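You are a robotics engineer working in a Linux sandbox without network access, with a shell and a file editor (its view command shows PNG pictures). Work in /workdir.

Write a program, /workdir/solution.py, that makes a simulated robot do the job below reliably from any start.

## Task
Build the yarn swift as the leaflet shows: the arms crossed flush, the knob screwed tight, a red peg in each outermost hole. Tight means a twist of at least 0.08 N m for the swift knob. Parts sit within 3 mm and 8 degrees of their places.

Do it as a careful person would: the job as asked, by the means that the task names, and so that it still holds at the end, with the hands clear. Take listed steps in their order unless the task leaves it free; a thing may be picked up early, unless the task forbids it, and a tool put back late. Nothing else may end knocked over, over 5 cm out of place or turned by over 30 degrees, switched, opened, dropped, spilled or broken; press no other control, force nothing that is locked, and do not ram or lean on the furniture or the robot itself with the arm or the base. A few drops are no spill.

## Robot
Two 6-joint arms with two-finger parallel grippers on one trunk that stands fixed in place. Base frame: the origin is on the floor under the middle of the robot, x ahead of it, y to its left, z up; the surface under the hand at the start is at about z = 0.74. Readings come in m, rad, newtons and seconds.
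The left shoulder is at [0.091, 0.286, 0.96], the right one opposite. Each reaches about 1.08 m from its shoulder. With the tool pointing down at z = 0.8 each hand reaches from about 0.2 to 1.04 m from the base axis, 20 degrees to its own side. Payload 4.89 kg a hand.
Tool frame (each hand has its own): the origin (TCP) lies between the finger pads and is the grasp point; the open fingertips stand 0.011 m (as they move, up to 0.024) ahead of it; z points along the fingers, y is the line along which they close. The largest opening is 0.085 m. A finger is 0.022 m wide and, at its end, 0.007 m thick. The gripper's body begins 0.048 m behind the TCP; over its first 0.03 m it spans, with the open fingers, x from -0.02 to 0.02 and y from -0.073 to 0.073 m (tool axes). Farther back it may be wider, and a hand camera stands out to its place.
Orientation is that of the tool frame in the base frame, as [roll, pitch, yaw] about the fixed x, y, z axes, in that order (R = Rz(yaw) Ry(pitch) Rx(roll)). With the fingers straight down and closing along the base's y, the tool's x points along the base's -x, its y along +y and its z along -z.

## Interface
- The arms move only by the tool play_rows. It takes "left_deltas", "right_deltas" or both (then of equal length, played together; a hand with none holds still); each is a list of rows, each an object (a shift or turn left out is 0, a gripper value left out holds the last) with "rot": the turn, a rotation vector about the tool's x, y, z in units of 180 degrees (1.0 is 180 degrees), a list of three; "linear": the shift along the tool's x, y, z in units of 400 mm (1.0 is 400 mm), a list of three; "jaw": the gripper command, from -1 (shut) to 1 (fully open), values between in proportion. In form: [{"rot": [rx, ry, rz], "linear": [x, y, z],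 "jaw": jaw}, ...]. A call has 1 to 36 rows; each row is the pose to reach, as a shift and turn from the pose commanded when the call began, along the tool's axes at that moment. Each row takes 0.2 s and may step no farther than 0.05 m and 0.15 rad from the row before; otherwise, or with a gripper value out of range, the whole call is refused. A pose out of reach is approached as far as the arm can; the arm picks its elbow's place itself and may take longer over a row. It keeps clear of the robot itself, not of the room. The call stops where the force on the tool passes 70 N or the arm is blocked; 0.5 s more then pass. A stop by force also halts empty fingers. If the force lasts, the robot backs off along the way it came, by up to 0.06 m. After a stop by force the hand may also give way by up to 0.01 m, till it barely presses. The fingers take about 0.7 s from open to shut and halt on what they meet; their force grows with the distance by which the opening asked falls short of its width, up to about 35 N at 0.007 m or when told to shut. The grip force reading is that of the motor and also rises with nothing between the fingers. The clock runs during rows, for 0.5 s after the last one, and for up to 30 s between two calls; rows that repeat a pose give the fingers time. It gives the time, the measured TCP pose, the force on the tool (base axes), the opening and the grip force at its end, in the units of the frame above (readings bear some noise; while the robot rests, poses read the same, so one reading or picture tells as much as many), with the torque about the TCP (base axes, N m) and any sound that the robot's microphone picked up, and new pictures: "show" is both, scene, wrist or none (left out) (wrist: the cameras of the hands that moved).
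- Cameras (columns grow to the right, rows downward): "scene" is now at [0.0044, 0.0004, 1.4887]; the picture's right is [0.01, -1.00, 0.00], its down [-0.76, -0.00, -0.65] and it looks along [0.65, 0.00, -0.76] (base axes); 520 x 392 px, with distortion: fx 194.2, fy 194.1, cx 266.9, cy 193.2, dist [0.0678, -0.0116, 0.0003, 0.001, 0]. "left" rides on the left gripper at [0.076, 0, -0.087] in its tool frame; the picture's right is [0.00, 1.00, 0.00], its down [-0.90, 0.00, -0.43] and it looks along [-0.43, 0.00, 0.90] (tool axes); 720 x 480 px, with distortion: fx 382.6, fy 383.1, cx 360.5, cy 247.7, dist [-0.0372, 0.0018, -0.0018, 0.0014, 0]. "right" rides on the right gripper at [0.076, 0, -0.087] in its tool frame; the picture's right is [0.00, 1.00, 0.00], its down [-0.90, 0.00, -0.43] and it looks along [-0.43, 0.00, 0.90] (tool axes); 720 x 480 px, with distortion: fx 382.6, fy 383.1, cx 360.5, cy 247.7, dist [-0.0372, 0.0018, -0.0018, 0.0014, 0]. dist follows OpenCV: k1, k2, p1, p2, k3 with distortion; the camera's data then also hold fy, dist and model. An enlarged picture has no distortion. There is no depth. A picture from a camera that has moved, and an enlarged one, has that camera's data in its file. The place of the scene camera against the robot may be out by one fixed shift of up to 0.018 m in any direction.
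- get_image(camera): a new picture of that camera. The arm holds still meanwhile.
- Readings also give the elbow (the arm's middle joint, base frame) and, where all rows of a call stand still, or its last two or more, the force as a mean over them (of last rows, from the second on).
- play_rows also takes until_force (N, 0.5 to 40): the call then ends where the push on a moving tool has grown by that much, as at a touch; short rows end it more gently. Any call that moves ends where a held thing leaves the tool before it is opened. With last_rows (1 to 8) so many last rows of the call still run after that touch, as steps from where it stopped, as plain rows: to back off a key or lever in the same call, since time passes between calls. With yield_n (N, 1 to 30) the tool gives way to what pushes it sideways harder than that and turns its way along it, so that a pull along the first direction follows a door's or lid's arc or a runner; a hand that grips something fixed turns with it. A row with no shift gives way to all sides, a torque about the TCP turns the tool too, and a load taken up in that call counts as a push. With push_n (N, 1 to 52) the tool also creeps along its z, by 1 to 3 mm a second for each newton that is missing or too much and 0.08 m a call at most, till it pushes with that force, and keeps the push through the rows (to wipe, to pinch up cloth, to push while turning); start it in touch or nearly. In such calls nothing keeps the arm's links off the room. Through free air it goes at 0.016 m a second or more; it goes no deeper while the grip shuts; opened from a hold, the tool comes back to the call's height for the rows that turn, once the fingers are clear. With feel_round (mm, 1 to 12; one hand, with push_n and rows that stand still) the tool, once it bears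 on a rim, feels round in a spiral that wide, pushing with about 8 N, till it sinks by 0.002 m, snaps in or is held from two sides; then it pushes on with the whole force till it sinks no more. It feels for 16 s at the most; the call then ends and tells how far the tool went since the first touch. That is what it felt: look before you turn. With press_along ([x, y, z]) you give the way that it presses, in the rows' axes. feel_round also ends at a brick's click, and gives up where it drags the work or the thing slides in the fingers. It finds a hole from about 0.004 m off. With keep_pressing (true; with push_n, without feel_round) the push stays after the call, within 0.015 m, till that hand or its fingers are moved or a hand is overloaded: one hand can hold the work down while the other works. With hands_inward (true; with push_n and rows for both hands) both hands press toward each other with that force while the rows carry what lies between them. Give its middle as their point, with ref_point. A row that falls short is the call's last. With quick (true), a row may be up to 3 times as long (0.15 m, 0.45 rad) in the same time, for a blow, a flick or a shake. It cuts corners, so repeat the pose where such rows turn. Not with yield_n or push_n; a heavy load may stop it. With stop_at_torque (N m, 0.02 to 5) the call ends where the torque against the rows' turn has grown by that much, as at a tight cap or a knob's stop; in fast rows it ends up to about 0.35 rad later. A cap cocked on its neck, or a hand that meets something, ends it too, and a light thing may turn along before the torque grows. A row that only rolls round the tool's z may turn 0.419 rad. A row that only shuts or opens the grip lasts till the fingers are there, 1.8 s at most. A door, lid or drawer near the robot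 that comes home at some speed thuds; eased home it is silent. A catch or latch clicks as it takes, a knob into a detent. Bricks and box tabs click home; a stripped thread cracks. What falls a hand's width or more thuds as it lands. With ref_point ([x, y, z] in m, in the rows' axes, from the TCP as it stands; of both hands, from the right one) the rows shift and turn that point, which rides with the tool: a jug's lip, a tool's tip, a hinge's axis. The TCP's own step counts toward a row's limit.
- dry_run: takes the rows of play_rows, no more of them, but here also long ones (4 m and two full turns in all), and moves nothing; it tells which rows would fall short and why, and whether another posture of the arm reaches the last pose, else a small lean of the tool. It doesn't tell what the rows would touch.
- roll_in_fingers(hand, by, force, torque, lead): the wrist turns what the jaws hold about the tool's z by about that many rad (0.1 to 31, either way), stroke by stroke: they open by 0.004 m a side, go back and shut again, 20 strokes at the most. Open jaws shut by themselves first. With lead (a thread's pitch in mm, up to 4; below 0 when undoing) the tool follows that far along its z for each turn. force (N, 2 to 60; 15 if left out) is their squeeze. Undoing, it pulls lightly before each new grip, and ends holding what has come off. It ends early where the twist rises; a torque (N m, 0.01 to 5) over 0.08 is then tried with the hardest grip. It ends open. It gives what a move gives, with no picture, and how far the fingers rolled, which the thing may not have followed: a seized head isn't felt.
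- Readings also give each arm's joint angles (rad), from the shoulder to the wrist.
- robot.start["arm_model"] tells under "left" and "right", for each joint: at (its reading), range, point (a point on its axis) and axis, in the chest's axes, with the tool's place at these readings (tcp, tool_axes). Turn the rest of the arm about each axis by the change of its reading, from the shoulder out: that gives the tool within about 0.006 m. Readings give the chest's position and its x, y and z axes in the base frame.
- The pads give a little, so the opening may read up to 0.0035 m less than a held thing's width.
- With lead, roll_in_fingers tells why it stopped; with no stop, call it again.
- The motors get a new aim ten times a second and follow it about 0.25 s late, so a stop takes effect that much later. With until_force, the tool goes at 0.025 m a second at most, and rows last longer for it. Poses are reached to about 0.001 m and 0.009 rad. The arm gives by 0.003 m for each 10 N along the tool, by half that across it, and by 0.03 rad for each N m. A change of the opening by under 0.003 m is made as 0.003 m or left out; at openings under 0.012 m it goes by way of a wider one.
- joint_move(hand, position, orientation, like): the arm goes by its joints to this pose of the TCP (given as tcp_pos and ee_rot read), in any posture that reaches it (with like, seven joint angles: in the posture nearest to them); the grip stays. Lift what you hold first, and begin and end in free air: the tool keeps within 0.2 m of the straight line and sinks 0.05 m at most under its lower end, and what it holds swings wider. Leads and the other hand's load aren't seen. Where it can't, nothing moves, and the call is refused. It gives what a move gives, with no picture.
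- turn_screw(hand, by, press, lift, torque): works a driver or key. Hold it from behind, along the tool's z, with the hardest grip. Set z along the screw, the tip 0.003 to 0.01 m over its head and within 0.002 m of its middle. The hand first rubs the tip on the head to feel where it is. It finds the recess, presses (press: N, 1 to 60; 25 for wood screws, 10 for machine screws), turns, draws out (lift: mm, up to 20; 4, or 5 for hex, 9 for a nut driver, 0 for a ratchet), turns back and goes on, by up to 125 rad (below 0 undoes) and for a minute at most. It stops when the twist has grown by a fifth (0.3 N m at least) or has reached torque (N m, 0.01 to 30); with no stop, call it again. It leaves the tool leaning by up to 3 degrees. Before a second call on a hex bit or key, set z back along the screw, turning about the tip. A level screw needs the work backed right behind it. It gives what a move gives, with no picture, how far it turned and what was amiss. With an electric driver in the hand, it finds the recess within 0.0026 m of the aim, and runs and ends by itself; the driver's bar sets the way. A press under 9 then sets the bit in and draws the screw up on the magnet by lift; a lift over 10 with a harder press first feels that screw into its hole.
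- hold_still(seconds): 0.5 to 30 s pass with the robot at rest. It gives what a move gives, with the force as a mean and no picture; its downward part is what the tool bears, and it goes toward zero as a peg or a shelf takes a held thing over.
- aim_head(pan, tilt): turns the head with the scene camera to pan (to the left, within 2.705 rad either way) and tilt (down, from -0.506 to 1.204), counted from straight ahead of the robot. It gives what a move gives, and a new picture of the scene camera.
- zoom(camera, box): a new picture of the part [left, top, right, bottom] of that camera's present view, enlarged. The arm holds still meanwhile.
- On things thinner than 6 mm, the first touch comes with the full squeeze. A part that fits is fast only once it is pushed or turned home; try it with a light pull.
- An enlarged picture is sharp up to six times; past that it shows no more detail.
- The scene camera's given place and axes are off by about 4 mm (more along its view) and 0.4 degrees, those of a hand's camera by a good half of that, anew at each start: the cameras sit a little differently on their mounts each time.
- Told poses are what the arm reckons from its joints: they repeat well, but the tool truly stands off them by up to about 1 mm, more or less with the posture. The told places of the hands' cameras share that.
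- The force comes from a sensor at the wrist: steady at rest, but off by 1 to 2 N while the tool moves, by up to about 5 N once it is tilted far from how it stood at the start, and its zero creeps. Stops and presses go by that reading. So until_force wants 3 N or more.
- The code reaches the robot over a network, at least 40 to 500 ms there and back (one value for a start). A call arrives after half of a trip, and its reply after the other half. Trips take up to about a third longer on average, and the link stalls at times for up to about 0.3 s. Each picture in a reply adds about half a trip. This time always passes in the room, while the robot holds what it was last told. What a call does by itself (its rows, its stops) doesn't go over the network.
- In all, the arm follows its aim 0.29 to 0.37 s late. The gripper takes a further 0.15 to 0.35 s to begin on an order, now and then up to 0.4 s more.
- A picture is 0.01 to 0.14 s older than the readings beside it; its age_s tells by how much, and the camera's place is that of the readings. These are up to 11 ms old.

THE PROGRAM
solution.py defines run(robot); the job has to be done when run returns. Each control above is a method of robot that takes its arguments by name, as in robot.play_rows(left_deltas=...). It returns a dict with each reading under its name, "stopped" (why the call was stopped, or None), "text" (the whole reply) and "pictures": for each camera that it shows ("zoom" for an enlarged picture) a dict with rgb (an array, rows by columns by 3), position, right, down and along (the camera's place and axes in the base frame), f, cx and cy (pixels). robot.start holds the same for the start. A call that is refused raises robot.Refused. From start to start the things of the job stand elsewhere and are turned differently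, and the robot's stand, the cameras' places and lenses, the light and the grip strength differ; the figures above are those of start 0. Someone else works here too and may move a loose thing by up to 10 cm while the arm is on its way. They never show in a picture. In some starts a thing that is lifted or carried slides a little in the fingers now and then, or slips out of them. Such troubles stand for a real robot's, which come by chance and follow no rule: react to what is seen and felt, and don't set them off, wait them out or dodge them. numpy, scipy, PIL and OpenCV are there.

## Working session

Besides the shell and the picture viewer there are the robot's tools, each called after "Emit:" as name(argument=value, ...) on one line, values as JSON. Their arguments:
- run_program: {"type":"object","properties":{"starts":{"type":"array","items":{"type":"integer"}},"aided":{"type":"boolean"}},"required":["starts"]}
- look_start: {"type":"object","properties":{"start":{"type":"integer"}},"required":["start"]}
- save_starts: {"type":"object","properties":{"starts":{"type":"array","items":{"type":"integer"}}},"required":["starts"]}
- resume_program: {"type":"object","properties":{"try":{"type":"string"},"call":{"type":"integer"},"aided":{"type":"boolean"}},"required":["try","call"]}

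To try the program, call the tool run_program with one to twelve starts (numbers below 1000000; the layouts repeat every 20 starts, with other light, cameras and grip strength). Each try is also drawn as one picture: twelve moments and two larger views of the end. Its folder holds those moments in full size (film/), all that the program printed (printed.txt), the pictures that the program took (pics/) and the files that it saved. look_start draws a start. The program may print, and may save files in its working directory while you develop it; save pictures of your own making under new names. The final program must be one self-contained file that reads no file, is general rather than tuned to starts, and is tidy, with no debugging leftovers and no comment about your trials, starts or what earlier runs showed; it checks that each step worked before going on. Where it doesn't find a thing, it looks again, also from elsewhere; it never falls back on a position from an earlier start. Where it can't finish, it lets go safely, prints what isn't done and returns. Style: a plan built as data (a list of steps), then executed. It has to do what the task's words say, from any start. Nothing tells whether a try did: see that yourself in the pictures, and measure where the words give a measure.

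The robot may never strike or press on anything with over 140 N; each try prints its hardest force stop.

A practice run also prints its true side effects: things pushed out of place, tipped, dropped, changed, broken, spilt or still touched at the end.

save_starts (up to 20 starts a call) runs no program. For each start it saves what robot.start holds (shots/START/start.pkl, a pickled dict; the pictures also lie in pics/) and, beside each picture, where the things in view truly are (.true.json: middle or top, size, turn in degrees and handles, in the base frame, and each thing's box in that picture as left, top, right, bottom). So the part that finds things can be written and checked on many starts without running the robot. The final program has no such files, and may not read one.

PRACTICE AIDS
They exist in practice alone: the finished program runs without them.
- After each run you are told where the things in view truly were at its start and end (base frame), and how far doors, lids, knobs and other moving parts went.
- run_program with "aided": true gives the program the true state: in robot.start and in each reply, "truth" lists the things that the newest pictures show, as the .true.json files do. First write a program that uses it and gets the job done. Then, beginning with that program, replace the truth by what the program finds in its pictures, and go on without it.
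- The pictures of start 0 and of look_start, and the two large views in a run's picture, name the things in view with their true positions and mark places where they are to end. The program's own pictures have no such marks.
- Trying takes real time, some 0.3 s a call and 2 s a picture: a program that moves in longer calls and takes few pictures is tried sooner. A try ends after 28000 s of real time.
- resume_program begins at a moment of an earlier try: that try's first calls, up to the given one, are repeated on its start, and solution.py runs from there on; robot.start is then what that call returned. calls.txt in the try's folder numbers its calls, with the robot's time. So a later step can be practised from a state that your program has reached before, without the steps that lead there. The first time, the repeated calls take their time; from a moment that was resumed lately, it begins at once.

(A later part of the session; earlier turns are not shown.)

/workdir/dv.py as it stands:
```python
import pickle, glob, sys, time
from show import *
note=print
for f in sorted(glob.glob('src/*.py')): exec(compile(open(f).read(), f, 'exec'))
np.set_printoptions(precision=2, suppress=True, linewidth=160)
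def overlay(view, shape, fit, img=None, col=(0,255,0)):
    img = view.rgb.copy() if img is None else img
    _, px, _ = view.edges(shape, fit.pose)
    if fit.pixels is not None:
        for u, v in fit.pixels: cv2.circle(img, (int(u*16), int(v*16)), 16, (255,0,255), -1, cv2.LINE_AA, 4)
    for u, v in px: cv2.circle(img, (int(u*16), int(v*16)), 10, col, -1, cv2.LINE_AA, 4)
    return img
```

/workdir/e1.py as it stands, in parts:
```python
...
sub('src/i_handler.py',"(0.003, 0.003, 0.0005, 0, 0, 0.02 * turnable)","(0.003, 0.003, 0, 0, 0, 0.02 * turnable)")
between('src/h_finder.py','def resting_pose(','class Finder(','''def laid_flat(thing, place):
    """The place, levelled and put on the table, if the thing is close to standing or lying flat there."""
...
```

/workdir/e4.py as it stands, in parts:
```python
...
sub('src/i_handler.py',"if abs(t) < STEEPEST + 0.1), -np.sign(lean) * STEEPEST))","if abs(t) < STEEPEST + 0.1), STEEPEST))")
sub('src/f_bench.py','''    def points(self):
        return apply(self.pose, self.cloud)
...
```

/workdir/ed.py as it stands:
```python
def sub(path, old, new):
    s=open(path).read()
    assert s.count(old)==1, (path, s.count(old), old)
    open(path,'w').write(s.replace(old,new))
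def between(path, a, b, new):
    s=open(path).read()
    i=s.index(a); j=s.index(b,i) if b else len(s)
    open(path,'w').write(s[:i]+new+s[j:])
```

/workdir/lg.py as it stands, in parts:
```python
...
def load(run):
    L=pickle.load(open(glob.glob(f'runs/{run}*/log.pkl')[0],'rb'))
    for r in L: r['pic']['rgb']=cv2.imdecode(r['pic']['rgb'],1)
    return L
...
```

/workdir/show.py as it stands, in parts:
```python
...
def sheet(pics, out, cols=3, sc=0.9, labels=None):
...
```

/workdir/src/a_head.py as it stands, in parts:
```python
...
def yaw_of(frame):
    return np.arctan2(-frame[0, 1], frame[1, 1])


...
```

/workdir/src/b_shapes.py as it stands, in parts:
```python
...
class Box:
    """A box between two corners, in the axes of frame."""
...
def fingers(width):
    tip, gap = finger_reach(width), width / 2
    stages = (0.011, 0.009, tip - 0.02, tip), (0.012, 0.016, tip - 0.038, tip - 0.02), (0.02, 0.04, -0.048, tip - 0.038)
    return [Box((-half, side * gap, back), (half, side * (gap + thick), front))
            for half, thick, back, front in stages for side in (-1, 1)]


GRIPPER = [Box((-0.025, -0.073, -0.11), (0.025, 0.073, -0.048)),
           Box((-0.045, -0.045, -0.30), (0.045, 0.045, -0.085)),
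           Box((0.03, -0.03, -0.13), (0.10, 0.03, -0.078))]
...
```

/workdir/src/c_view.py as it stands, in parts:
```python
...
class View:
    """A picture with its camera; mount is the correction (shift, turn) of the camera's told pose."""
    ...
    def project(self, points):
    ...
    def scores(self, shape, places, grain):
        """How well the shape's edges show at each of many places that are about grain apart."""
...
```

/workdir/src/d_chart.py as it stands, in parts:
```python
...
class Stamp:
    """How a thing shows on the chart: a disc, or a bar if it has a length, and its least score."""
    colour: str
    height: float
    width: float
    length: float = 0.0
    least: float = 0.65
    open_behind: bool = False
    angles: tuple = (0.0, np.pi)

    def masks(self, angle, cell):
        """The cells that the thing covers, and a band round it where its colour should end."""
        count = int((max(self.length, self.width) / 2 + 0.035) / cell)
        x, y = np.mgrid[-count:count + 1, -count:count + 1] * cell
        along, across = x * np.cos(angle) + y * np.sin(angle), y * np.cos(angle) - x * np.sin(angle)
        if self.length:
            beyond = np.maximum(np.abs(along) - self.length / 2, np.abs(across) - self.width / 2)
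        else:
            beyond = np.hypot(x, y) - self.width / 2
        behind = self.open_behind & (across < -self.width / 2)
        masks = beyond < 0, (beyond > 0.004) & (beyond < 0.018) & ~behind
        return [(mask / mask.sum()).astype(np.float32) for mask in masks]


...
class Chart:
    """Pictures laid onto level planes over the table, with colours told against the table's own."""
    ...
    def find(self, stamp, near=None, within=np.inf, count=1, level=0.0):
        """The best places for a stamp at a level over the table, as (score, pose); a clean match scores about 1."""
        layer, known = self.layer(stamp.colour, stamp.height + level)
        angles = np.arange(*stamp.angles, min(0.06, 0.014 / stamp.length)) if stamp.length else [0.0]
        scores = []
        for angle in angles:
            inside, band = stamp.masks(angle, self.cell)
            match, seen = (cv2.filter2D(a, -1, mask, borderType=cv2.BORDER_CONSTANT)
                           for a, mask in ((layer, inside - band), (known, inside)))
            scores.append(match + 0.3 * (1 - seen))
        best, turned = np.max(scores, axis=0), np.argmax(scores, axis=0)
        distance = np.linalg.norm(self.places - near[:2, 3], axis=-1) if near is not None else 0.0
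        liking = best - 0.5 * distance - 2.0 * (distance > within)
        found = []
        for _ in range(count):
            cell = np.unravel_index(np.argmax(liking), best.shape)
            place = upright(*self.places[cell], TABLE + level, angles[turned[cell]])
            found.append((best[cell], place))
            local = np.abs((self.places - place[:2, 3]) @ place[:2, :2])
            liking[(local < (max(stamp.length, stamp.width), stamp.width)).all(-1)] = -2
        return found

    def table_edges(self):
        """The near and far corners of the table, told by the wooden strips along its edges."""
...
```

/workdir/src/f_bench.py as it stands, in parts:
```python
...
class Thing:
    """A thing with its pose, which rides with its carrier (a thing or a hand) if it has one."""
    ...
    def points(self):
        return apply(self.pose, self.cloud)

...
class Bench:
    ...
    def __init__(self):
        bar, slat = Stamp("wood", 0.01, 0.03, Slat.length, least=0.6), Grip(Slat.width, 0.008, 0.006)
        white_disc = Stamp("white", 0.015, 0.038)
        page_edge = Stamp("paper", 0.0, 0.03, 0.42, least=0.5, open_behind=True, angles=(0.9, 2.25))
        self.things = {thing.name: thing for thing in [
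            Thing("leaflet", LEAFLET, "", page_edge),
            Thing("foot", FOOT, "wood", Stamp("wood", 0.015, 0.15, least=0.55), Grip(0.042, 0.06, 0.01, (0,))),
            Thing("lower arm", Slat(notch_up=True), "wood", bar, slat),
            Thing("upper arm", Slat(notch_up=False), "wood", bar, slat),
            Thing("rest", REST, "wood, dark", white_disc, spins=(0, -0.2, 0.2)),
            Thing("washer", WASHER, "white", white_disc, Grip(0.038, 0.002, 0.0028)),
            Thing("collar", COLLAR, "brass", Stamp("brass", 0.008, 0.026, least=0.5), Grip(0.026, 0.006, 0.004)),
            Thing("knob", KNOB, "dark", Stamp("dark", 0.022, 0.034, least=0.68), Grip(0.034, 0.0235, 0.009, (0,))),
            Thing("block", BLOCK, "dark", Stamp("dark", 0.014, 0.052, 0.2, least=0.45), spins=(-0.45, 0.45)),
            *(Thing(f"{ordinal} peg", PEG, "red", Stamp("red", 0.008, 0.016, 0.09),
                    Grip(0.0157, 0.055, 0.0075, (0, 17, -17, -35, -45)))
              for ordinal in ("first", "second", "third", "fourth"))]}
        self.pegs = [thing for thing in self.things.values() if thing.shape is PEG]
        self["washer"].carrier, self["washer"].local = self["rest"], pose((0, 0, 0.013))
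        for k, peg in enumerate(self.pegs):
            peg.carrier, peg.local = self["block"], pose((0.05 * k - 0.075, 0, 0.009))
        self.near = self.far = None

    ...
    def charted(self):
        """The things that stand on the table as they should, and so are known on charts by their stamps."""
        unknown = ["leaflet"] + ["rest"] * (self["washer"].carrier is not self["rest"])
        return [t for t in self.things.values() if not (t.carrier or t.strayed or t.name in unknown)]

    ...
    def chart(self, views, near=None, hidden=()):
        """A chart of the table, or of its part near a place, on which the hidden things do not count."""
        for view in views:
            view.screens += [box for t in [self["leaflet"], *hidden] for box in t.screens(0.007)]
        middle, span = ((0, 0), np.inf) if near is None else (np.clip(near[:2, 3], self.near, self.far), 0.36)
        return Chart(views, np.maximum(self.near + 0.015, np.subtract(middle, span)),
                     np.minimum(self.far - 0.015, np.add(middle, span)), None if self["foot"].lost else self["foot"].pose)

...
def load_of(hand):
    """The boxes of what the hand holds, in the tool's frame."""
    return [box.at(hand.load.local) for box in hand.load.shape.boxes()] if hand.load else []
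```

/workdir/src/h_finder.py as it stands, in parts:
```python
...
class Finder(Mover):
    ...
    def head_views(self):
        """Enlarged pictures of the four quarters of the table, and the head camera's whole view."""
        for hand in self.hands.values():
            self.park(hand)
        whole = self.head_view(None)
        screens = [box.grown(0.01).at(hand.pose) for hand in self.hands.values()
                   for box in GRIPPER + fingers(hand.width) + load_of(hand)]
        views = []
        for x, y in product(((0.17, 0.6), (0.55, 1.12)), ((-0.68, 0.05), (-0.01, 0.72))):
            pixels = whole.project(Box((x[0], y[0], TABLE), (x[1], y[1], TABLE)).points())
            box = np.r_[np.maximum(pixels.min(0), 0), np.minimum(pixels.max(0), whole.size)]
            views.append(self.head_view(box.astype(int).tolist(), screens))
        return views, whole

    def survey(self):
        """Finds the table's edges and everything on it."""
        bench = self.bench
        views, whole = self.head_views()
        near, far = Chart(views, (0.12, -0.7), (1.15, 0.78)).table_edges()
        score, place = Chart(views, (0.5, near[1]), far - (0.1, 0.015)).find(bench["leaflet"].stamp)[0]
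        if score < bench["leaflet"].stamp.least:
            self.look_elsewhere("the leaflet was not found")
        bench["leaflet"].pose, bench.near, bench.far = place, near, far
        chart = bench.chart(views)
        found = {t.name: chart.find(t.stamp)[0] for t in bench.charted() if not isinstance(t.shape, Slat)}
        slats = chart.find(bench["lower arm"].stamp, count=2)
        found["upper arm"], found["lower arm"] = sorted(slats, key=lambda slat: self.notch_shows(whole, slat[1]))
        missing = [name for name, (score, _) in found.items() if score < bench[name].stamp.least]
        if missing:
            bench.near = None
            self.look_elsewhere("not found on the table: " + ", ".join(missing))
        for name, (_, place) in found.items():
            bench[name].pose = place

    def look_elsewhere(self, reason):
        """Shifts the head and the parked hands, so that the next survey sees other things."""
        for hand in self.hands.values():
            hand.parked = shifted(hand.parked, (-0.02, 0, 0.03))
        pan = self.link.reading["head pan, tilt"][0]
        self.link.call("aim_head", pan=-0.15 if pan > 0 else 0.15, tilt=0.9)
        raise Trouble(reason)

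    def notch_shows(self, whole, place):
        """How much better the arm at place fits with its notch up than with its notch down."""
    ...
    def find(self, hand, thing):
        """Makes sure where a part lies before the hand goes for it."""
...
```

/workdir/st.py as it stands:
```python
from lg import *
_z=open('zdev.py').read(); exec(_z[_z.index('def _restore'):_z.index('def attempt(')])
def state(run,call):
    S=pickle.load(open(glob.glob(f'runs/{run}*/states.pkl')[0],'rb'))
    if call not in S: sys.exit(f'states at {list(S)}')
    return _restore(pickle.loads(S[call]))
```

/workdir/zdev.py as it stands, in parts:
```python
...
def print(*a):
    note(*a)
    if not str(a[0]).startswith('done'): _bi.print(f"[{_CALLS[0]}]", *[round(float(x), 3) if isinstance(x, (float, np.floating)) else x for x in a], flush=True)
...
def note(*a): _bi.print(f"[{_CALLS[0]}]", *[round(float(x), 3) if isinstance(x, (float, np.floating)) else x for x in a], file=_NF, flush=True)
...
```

```bash
cd /workdir; awk -F'[][]' '$2>=196 && $2<=235' runs/036_start89/notes.txt | cut -c1-130; python lg.py 036_start89 | tail -c 700 | head -c 300; python - <<'EOF'
from lg import *
L=load('036_start89'); print([(r['call'],[f['name'] for f in r['fits']][-1:]) for r in L if 196<r['call']<235])
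EOF
```

```text
[196]    flat 0.762 [-0.005  0.048  0.999] 0.692 [-0.08   0.482  0.357]
[196]    located collar 0.692 [ 0.628 -0.026  0.74 ] [-0.  0.  1.]
[196]    grasp collar right True 1.548 [-0.102  0.274 -0.956] 0.0
[199]    close look collar 0.851 [-0.292 -0.488  0.   ]
[208]    in hand collar 0.82 [-1.052  0.11   1.091] [ 0.966 -3.577  0.289]
[208]    in hand collar 0.83 [-1.39   0.091  1.604] [ 0.4   -0.222  0.119]
[208]    in hand collar 0.76 [-1.004  0.034  0.05 ] [  -1.044 -140.727   -0.407]
[209]    thread 0.878 [-4.338  1.104  0.   ]
[215]    down [1.783 0.423 9.257] 2.5 [-0.1  1.1 -1.3]
[216] put on the collar: the collar did not slide home
[219]    in hand collar 0.64 [-0.829  0.104 -0.1  ] [-0.058 -0.923 -0.018]
[219]    in hand collar 0.69 [-2.817  0.008  3.372] [ 0.252 -0.713  0.077]
[219]    in hand collar 0.81 [-1.849 -0.023  0.587] [   0.967 -192.114    0.409]
[220]    thread 0.792 [-0.679 -0.177  0.   ]
[223]    down [ 0.941  1.01  17.793] 2.5 [ 0.5  1.4 -2.1]
[224] put on the collar: the collar did not slide home
[227]    in hand collar 0.78 [-0.223  0.314 -0.085] [-1.342 -0.188 -0.715]
[227]    in hand collar 0.77 [-0.156  0.32  -0.225] [-1.261 -0.754 -0.673]
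[227]    in hand collar 0.77 [-0.241  0.356 -0.075] [-6.725  4.836 -3.558]
[228]    thread 0.0 [0. 0. 0.]
[228] put on the collar: the foot is not where it was
[230]    disc 0.442 2
[230]    cross 0.881 -0.001
[233]    in hand collar 0.77 [-0.43   0.138 -0.152] [-1.331  1.918 -0.708]
[233]    in hand collar 0.78 [-0.438  0.141 -0.14 ] [-1.285  1.553 -0.684]
[233]    in hand collar 0.78 [-0.443  0.116  0.042] [-4.276 16.96  -2.226]
[234]    thread 0.0 [0. 0. 0.]
[234] put on the collar: the foot is not where it was
OLLAR0.77,COLLAR0.91,COLLAR0.90 230:DISC0.44,DISC0.44,DISC0.44,DISC0.44,SLAT0.88 232:COLLAR0.77,COLLAR0.78,COLLAR0.78,COLLAR0.67,COLLAR0.77 233:COLLAR0.77,COLLAR0.78,COLLAR0.78,COLLAR0.67,COLLAR0.77 236:DISC0.50,DISC0.50,DISC0.51,DISC0.50,SLAT0.87 238:COLLAR0.77,COLLAR0.75,COLLAR0.75,COLLAR0.60,COLL[(199, ['COLLAR']), (207, ['COLLAR']), (208, ['COLLAR']), (209, ['THREAD']), (218, ['COLLAR']), (219, ['COLLAR']), (220, ['THREAD']), (226, ['COLLAR']), (227, ['COLLAR']), (228, []), (230, ['SLAT']), (232, ['COLLAR']), (233, ['COLLAR']), (234, [])]
```

```bash
cd /workdir; python lg.py 036_start89 -c 199,207,209,218,226,228; awk '$1>=200 && $1<=224' runs/036_start89/trace.txt | cut -c1-130
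```

```text
200 413.4 play r [0.6358, -0.0467, 0.8238] [3.14, -0.298, 1.932] F[-0.1, -0.7, -0.4] T[0.09, -0.02, 0.04] w0.04 g0.1 [] 
201 414.6 play r [0.6354, -0.047, 0.823] [3.14, -0.298, 1.932] F[0.0, -0.5, -0.7] T[0.07, 0.0, 0.03] w0.04 g0.0 [] 
202 418.6 play r [0.6288, -0.0308, 0.7657] [3.138, -0.298, 1.932] F[-0.2, -0.8, 0.1] T[0.11, -0.05, 0.02] w0.04 g0.1 [('until_forc
203 420.6 play r [0.6289, -0.0308, 0.766] [-3.141, -0.293, 1.93] F[-0.4, 0.0, 0.3] T[0.05, -0.07, 0.0] w0.026 g25.6 [] 
204 422.1 play r [0.6291, -0.0306, 0.7953] [-3.142, -0.293, 1.932] F[-0.4, -0.5, -1.8] T[0.14, -0.06, 0.0] w0.026 g25.8 [] 
205 424.4 play r [0.6292, -0.0309, 0.8963] [-3.136, -0.297, 1.929] F[-0.2, -0.8, -1.3] T[0.14, -0.05, -0.02] w0.026 g26.4 [] 
206 428.5 play r [0.5435, 0.0246, 0.9147] [-3.14, -0.288, -2.956] F[-0.9, -0.3, -1.4] T[0.05, -0.14, 0.01] w0.026 g25.4 [] 
210 430.9 play r [0.5389, 0.0261, 0.8853] [3.14, -0.297, -2.957] F[-0.8, 0.3, -0.3] T[-0.05, -0.13, 0.04] w0.026 g25.5 [] 
211 432.0 play r [0.5389, 0.0253, 0.8854] [3.14, -0.297, -2.957] F[-0.9, -0.3, -0.6] T[0.03, -0.15, 0.0] w0.026 g25.7 [] 
212 434.6 play r [0.5387, 0.0251, 0.88] [3.14, -0.297, -2.957] F[-0.8, 0.4, 0.1] T[-0.08, -0.13, 0.06] w0.026 g25.7 [('until_force
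213 438.1 play r [0.5404, 0.026, 0.8704] [3.138, -0.289, -2.957] F[3.8, 2.1, 3.4] T[0.0, -0.21, 0.03] w0.0255 g25.4 [('until_force
214 439.6 play r [0.54, 0.0255, 0.8672] [3.136, -0.288, -2.956] F[1.5, 1.8, -2.6] T[-0.03, -0.12, 0.03] w0.0255 g26.2 [('until_for
215 441.0 play r [0.5405, 0.026, 0.8666] [3.14, -0.292, -2.958] F[-0.1, 1.1, -1.3] T[-0.06, -0.18, 0.04] w0.0255 g25.4 [('until_fo
216 442.8 play r [0.5385, 0.0254, 0.902] [-3.138, -0.3, -2.96] F[-0.2, 0.0, -1.1] T[-0.01, -0.03, -0.01] w0.0255 g25.9 [] 
217 444.0 play r [0.5385, 0.0253, 0.9161] [3.137, -0.297, -2.956] F[-0.9, 0.2, -1.8] T[-0.06, -0.12, 0.02] w0.0255 g25.4 [] 
221 446.6 play r [0.5415, 0.026, 0.8861] [-3.14, -0.485, -2.949] F[-1.0, 0.7, -0.9] T[-0.11, -0.14, 0.09] w0.0255 g25.9 [] 
222 449.5 play r [0.5429, 0.0262, 0.8775] [-3.142, -0.483, -2.95] F[0.1, 1.4, -0.8] T[-0.14, -0.11, 0.11] w0.0255 g25.6 [('until_f
223 451.7 play r [0.5427, 0.0271, 0.8752] [-3.142, -0.483, -2.95] F[0.5, 1.4, -2.1] T[-0.13, -0.23, 0.07] w0.0255 g25.3 [('until_f
224 453.2 play r [0.5414, 0.0257, 0.9018] [3.14, -0.492, -2.957] F[-1.1, 0.3, -1.7] T[-0.1, -0.1, 0.05] w0.0255 g25.9 [] 
```

View /workdir/pics/a.png

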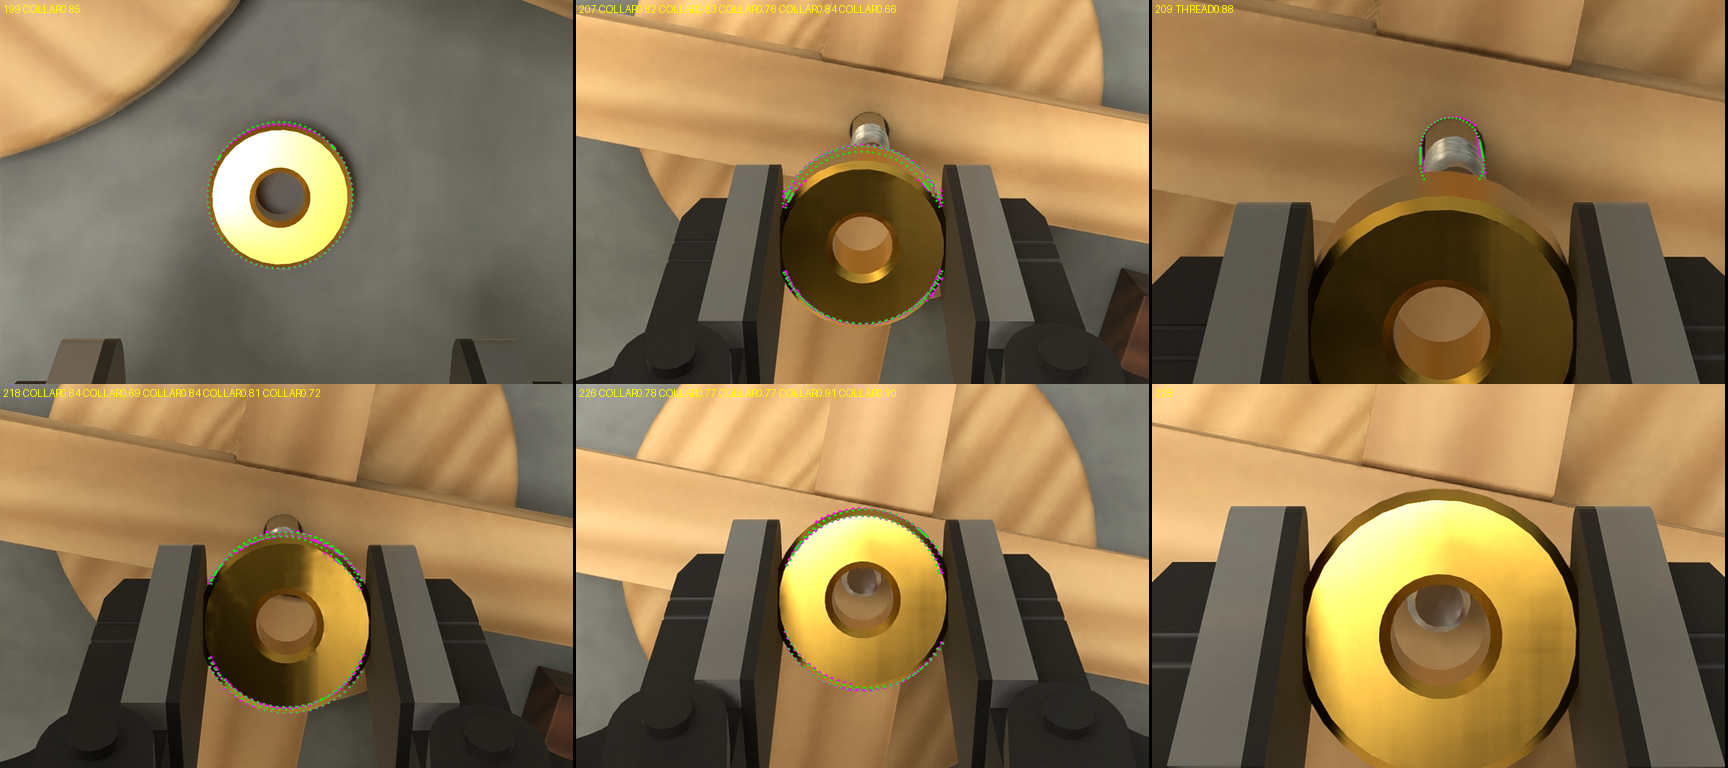

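```bash
cd /workdir; cat > t33.py <<'EOF'
from st import *
L=load('036_start85'); j=state('036_start85',0)
views=[View(r['pic']) for r in L if 4<=r['call']<=8 or 4<=r['call']<=8][:5]
print([(r['call']) for r in L][:12])
views=[View(r['pic']) for r in L if r['call'] in range(3,8)][1:]
ch=Chart(views,(0.2,-0.6),(1.0,0.6))
st=j.bench['collar'].stamp
res=ch.find(st,count=3); print([(round(float(s),2),p[:2,3]) for s,p in res])
tones,known=ch.tones(st.height); tones-=ch.table; print('table',ch.table)
p=res[0][1]; i=np.argmin(abs(ch.xs-p[0,3])); k=np.argmin(abs(ch.ys-p[1,3]))
np.set_printoptions(precision=2,linewidth=200)
print(tones[i-5:i+6,k-5:k+6,2]); print(tones[i-5:i+6:2,k-5:k+6,1]); print(tones[i-5:i+6:2,k-5:k+6,0])
sheet([v.rgb for v in views],'pics/a.png',cols=2,sc=1.2)
EOF
python t33.py
```

```text
[0, 0, 3, 4, 5, 6, 7, 8, 9, 13, 14, 15]
[(0.87, array([ 0.62, -0.36])), (0.39, array([ 0.98, -0.12])), (0.2, array([ 0.2, -0.6]))]
table [4.34 0.04 0.24]
[[-0.04 -0.05 -0.03  0.06  0.2   0.29  0.29  0.2   0.08 -0.   -0.03]
 [-0.04 -0.02  0.1   0.43  0.78  0.97  0.88  0.63  0.33  0.08 -0.02]
 [-0.03  0.08  0.44  0.76  0.93  1.05  0.88  1.    0.75  0.26  0.03]
 [ 0.04  0.29  0.6   0.66  0.77  0.7   0.49  0.73  1.02  0.47  0.07]
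 [ 0.17  0.51  0.79  0.86  0.88  0.77  0.55  0.62  1.01  0.52  0.07]
 [ 0.35  0.73  0.92  0.91  0.93  0.87  0.79  0.78  0.91  0.45  0.04]
 [ 0.47  0.82  0.95  1.13  1.18  0.95  0.84  0.86  0.74  0.29  0.  ]
 [ 0.48  0.79  0.94  0.94  1.15  1.07  0.86  0.83  0.56  0.15 -0.02]
 [ 0.42  0.74  0.76  0.58  0.8   0.94  0.88  0.69  0.36  0.06 -0.03]
 [ 0.31  0.59  0.69  0.63  0.75  0.88  0.76  0.48  0.17 -0.01 -0.03]
 [ 0.17  0.37  0.58  0.68  0.7   0.63  0.45  0.21  0.03 -0.03 -0.03]]
[[-0.02 -0.03 -0.01  0.02  0.06  0.08  0.07  0.06  0.02 -0.   -0.01]
 [-0.01  0.03  0.14  0.21  0.24  0.22  0.17  0.17  0.16  0.07 -0.  ]
 [ 0.09  0.21  0.25  0.26  0.25  0.2   0.14  0.16  0.22  0.16  0.02]
 [ 0.19  0.26  0.27  0.34  0.35  0.29  0.26  0.26  0.24  0.1  -0.02]
 [ 0.19  0.26  0.23  0.18  0.26  0.28  0.27  0.25  0.15  0.02 -0.02]
 [ 0.08  0.16  0.2   0.22  0.25  0.24  0.19  0.11  0.02 -0.02 -0.02]]
[[ 0.1   0.07  0.03 -0.06 -0.17 -0.22 -0.2  -0.17 -0.09 -0.02  0.02]
 [ 0.04 -0.02 -0.1  -0.01 -0.04 -0.07 -0.01 -0.23 -0.4  -0.26 -0.09]
 [ 0.06  0.19  0.25  0.25  0.24  0.37  0.56  0.33 -0.23 -0.38 -0.18]
 [ 0.16  0.19  0.09 -0.36 -0.53 -0.13  0.19  0.18 -0.05 -0.21 -0.06]
 [ 0.16  0.17  0.23  0.28 -0.02  0.04  0.18  0.18  0.04 -0.05  0.01]
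 [ 0.12  0.16  0.2   0.22  0.19  0.18  0.17  0.09  0.04  0.05  0.09]]
```

View /workdir/pics/a.png

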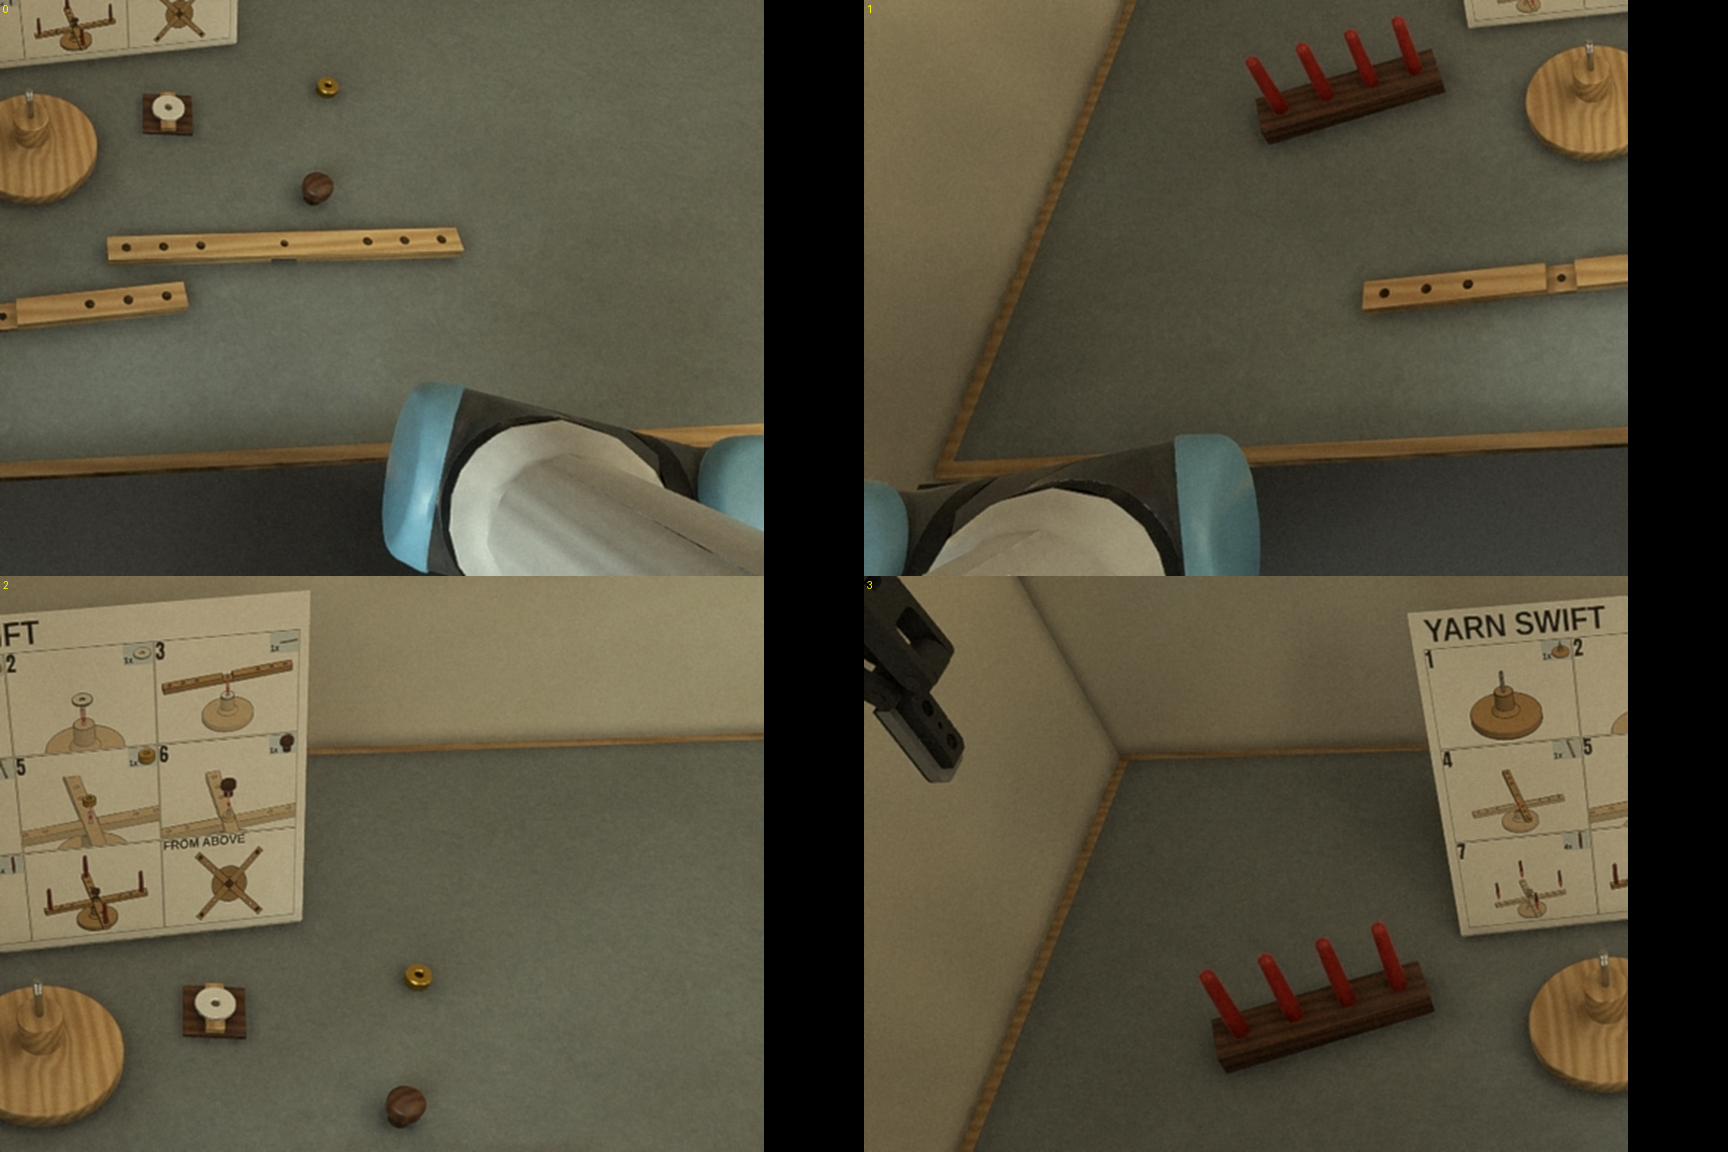

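```bash
cd /workdir; cat t26.py; cat > t33.py <<'EOF'
from st import *
L=load('036_start85'); j=state('036_start85',0); b=j.bench
views=[View(r['pic']) for r in L if r['call'] in range(3,8)][1:]
near, far = Chart(views, (0.12, -0.7), (1.15, 0.78)).table_edges(); print(near,far)
score, place = Chart(views, (0.5, near[1]), far - (0.1, 0.015)).find(b["leaflet"].stamp)[0]; print(score,place[:3,3],yaw_of(place))
b['leaflet'].pose,b.near,b.far=place,near,far
ch=b.chart(views); print(ch.table)
for t in b.charted(): print(t.name,[(round(float(s),2),p[:2,3]) for s,p in ch.find(t.stamp,count=2)])
EOF
python t33.py
```

```text
# survey regression on logged head views: prints scores
from lg import *
import pickle
from multiprocessing import Pool
def one(d):
    L=pickle.load(open(d+'/log.pkl','rb'))
    H=[r for r in L if r['pic']['position'][2]>1.4][:5]
    for r in H: r['pic']['rgb']=cv2.imdecode(r['pic']['rgb'],1)
    scr=[box.grown(0.01).at(T) for T,w,m,l in H[1]['hands'].values() for box in GRIPPER+fingers(w)]
    views=[View(r['pic'],screens=scr) for r in H[1:]]
    B=Bench(); near,far=Chart(views,(0.12,-0.7),(1.15,0.78)).table_edges()
    s,p=Chart(views,(0.5,near[1]),far-(0.1,0.015)).find(B['leaflet'].stamp)[0]
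    B['leaflet'].pose,B.near,B.far=p,near,far
    c=B.chart(views); f={t.name:c.find(t.stamp,count=3 if t.stamp.length>.3 else 2) for t in B.charted() if t.name!='upper arm'}
    return d[5:]+' leaf %.2f '%s+' '.join(n[:4]+' '+'/'.join('%d'%(a*100) for a,_ in v) for n,v in f.items())
if __name__=='__main__':
    D=sorted(sum([glob.glob('runs/'+a+'*') for a in sys.argv[1:]],[]))
    for o in Pool(4).map(one,[d for d in D if glob.glob(d+'/log.pkl')]): print(o)
[ 0.18 -0.7 ] [0.99 0.59]
0.9245619 [ 0.52 -0.49  0.74] 1.5666666666666662
[4.3  0.05 0.24]
foot [(0.92, array([0.54, 0.01])), (0.3, array([ 0.87, -0.04]))]
lower arm [(0.97, array([ 0.4 , -0.26])), (0.95, array([0.33, 0.05]))]
upper arm [(0.97, array([ 0.4 , -0.26])), (0.95, array([0.33, 0.05]))]
rest [(0.95, array([ 0.6 , -0.15])), (0.71, array([ 0.21, -0.36]))]
collar [(0.3, array([ 0.49, -0.68])), (0.3, array([ 0.49, -0.66]))]
knob [(0.76, array([ 0.46, -0.3 ])), (0.62, array([0.59, 0.24]))]
block [(0.7, array([0.56, 0.28])), (0.34, array([ 0.53, -0.36]))]
```

```bash
cd /workdir; python - <<'EOF'
from ed import *
# leaflet: the band before it has to be seen
sub('src/d_chart.py','''            match, seen = (cv2.filter2D(a, -1, mask, borderType=cv2.BORDER_CONSTANT)
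                           for a, mask in ((layer, inside - band), (known, inside)))
            scores.append(match + 0.3 * (1 - seen))
''','''            match, seen = (cv2.filter2D(a, -1, mask, borderType=cv2.BORDER_CONSTANT)
                           for a, mask in ((layer, inside - band), (known, band if stamp.edge else inside)))
            scores.append(match + (-1 if stamp.edge else 0.3) * (1 - seen))
''')
sub('src/d_chart.py','''    """How a thing shows on the chart: a disc, or a bar if it has a length, and its least score."""''','''    """How a thing shows on the chart: a disc, a bar if it has a length, or only the edge of something larger."""''')
sub('src/d_chart.py','    open_behind: bool = False','    edge: bool = False')
sub('src/d_chart.py','self.open_behind &','self.edge &')
sub('src/f_bench.py','open_behind=True','edge=True')
# survey
between('src/h_finder.py','        chart = bench.chart(views)\n        found = ','    def look_elsewhere','''        chart = bench.chart(views)
        found = {name: chart.find(bench[name].stamp)[0] for name in ("foot", "block")}
        slats = chart.find(bench["lower arm"].stamp, count=2)
        found["upper arm"], found["lower arm"] = sorted(slats, key=lambda slat: self.notch_shows(whole, slat[1]))
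        large = [Thing(name, bench[name].shape, place=place) for name, (_, place) in found.items()]
        chart = bench.chart(views, hidden=large)
        found.update({name: chart.find(bench[name].stamp)[0] for name in ("rest", "collar", "knob")})
        missing = [name for name, (score, _) in found.items() if score < bench[name].stamp.least]
        note("   survey", score, {name: round(float(score), 2) for name, (score, _) in found.items()})
        if missing:
            bench.near = None
            self.look_elsewhere("not found on the table: " + ", ".join(missing))
        for name, (_, place) in found.items():
            bench[name].pose = place

''')
sub('src/h_finder.py','''                   for box in GRIPPER + fingers(hand.width) + load_of(hand)]
''','''                   for box in GRIPPER + fingers(hand.width) + load_of(hand)]
        screens += [Box(hand.shoulder - (0.2, 0.03 * hand.outward, 0.0), hand.shoulder + (0.06, 0.2 * hand.outward, 0.1))
                    for hand in self.hands.values()]
''')
EOF
cat > t33.py <<'EOF'
from st import *
ims=[]
for run in ('036_start85','036_start86','036_start89','036_start92'):
    L=load(run); j=state(run,0); v=View([r for r in L if r['pic']['position'][2]>1.4][0]['pic'])
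    im=v.rgb.copy()
    for hand in j.hands.values():
        bx=Box(hand.shoulder - (0.2, 0.03 * hand.outward, 0.0), hand.shoulder + (0.06, 0.2 * hand.outward, 0.1))
        cv2.polylines(im,[cv2.convexHull(v.project(bx.points(0.02)).astype(np.int32))],True,(255,0,0))
    ims.append(im[200:])
sheet(ims,'pics/a.png',cols=2,sc=1.2)
EOF
python t33.py
```

```text
(no output)
```

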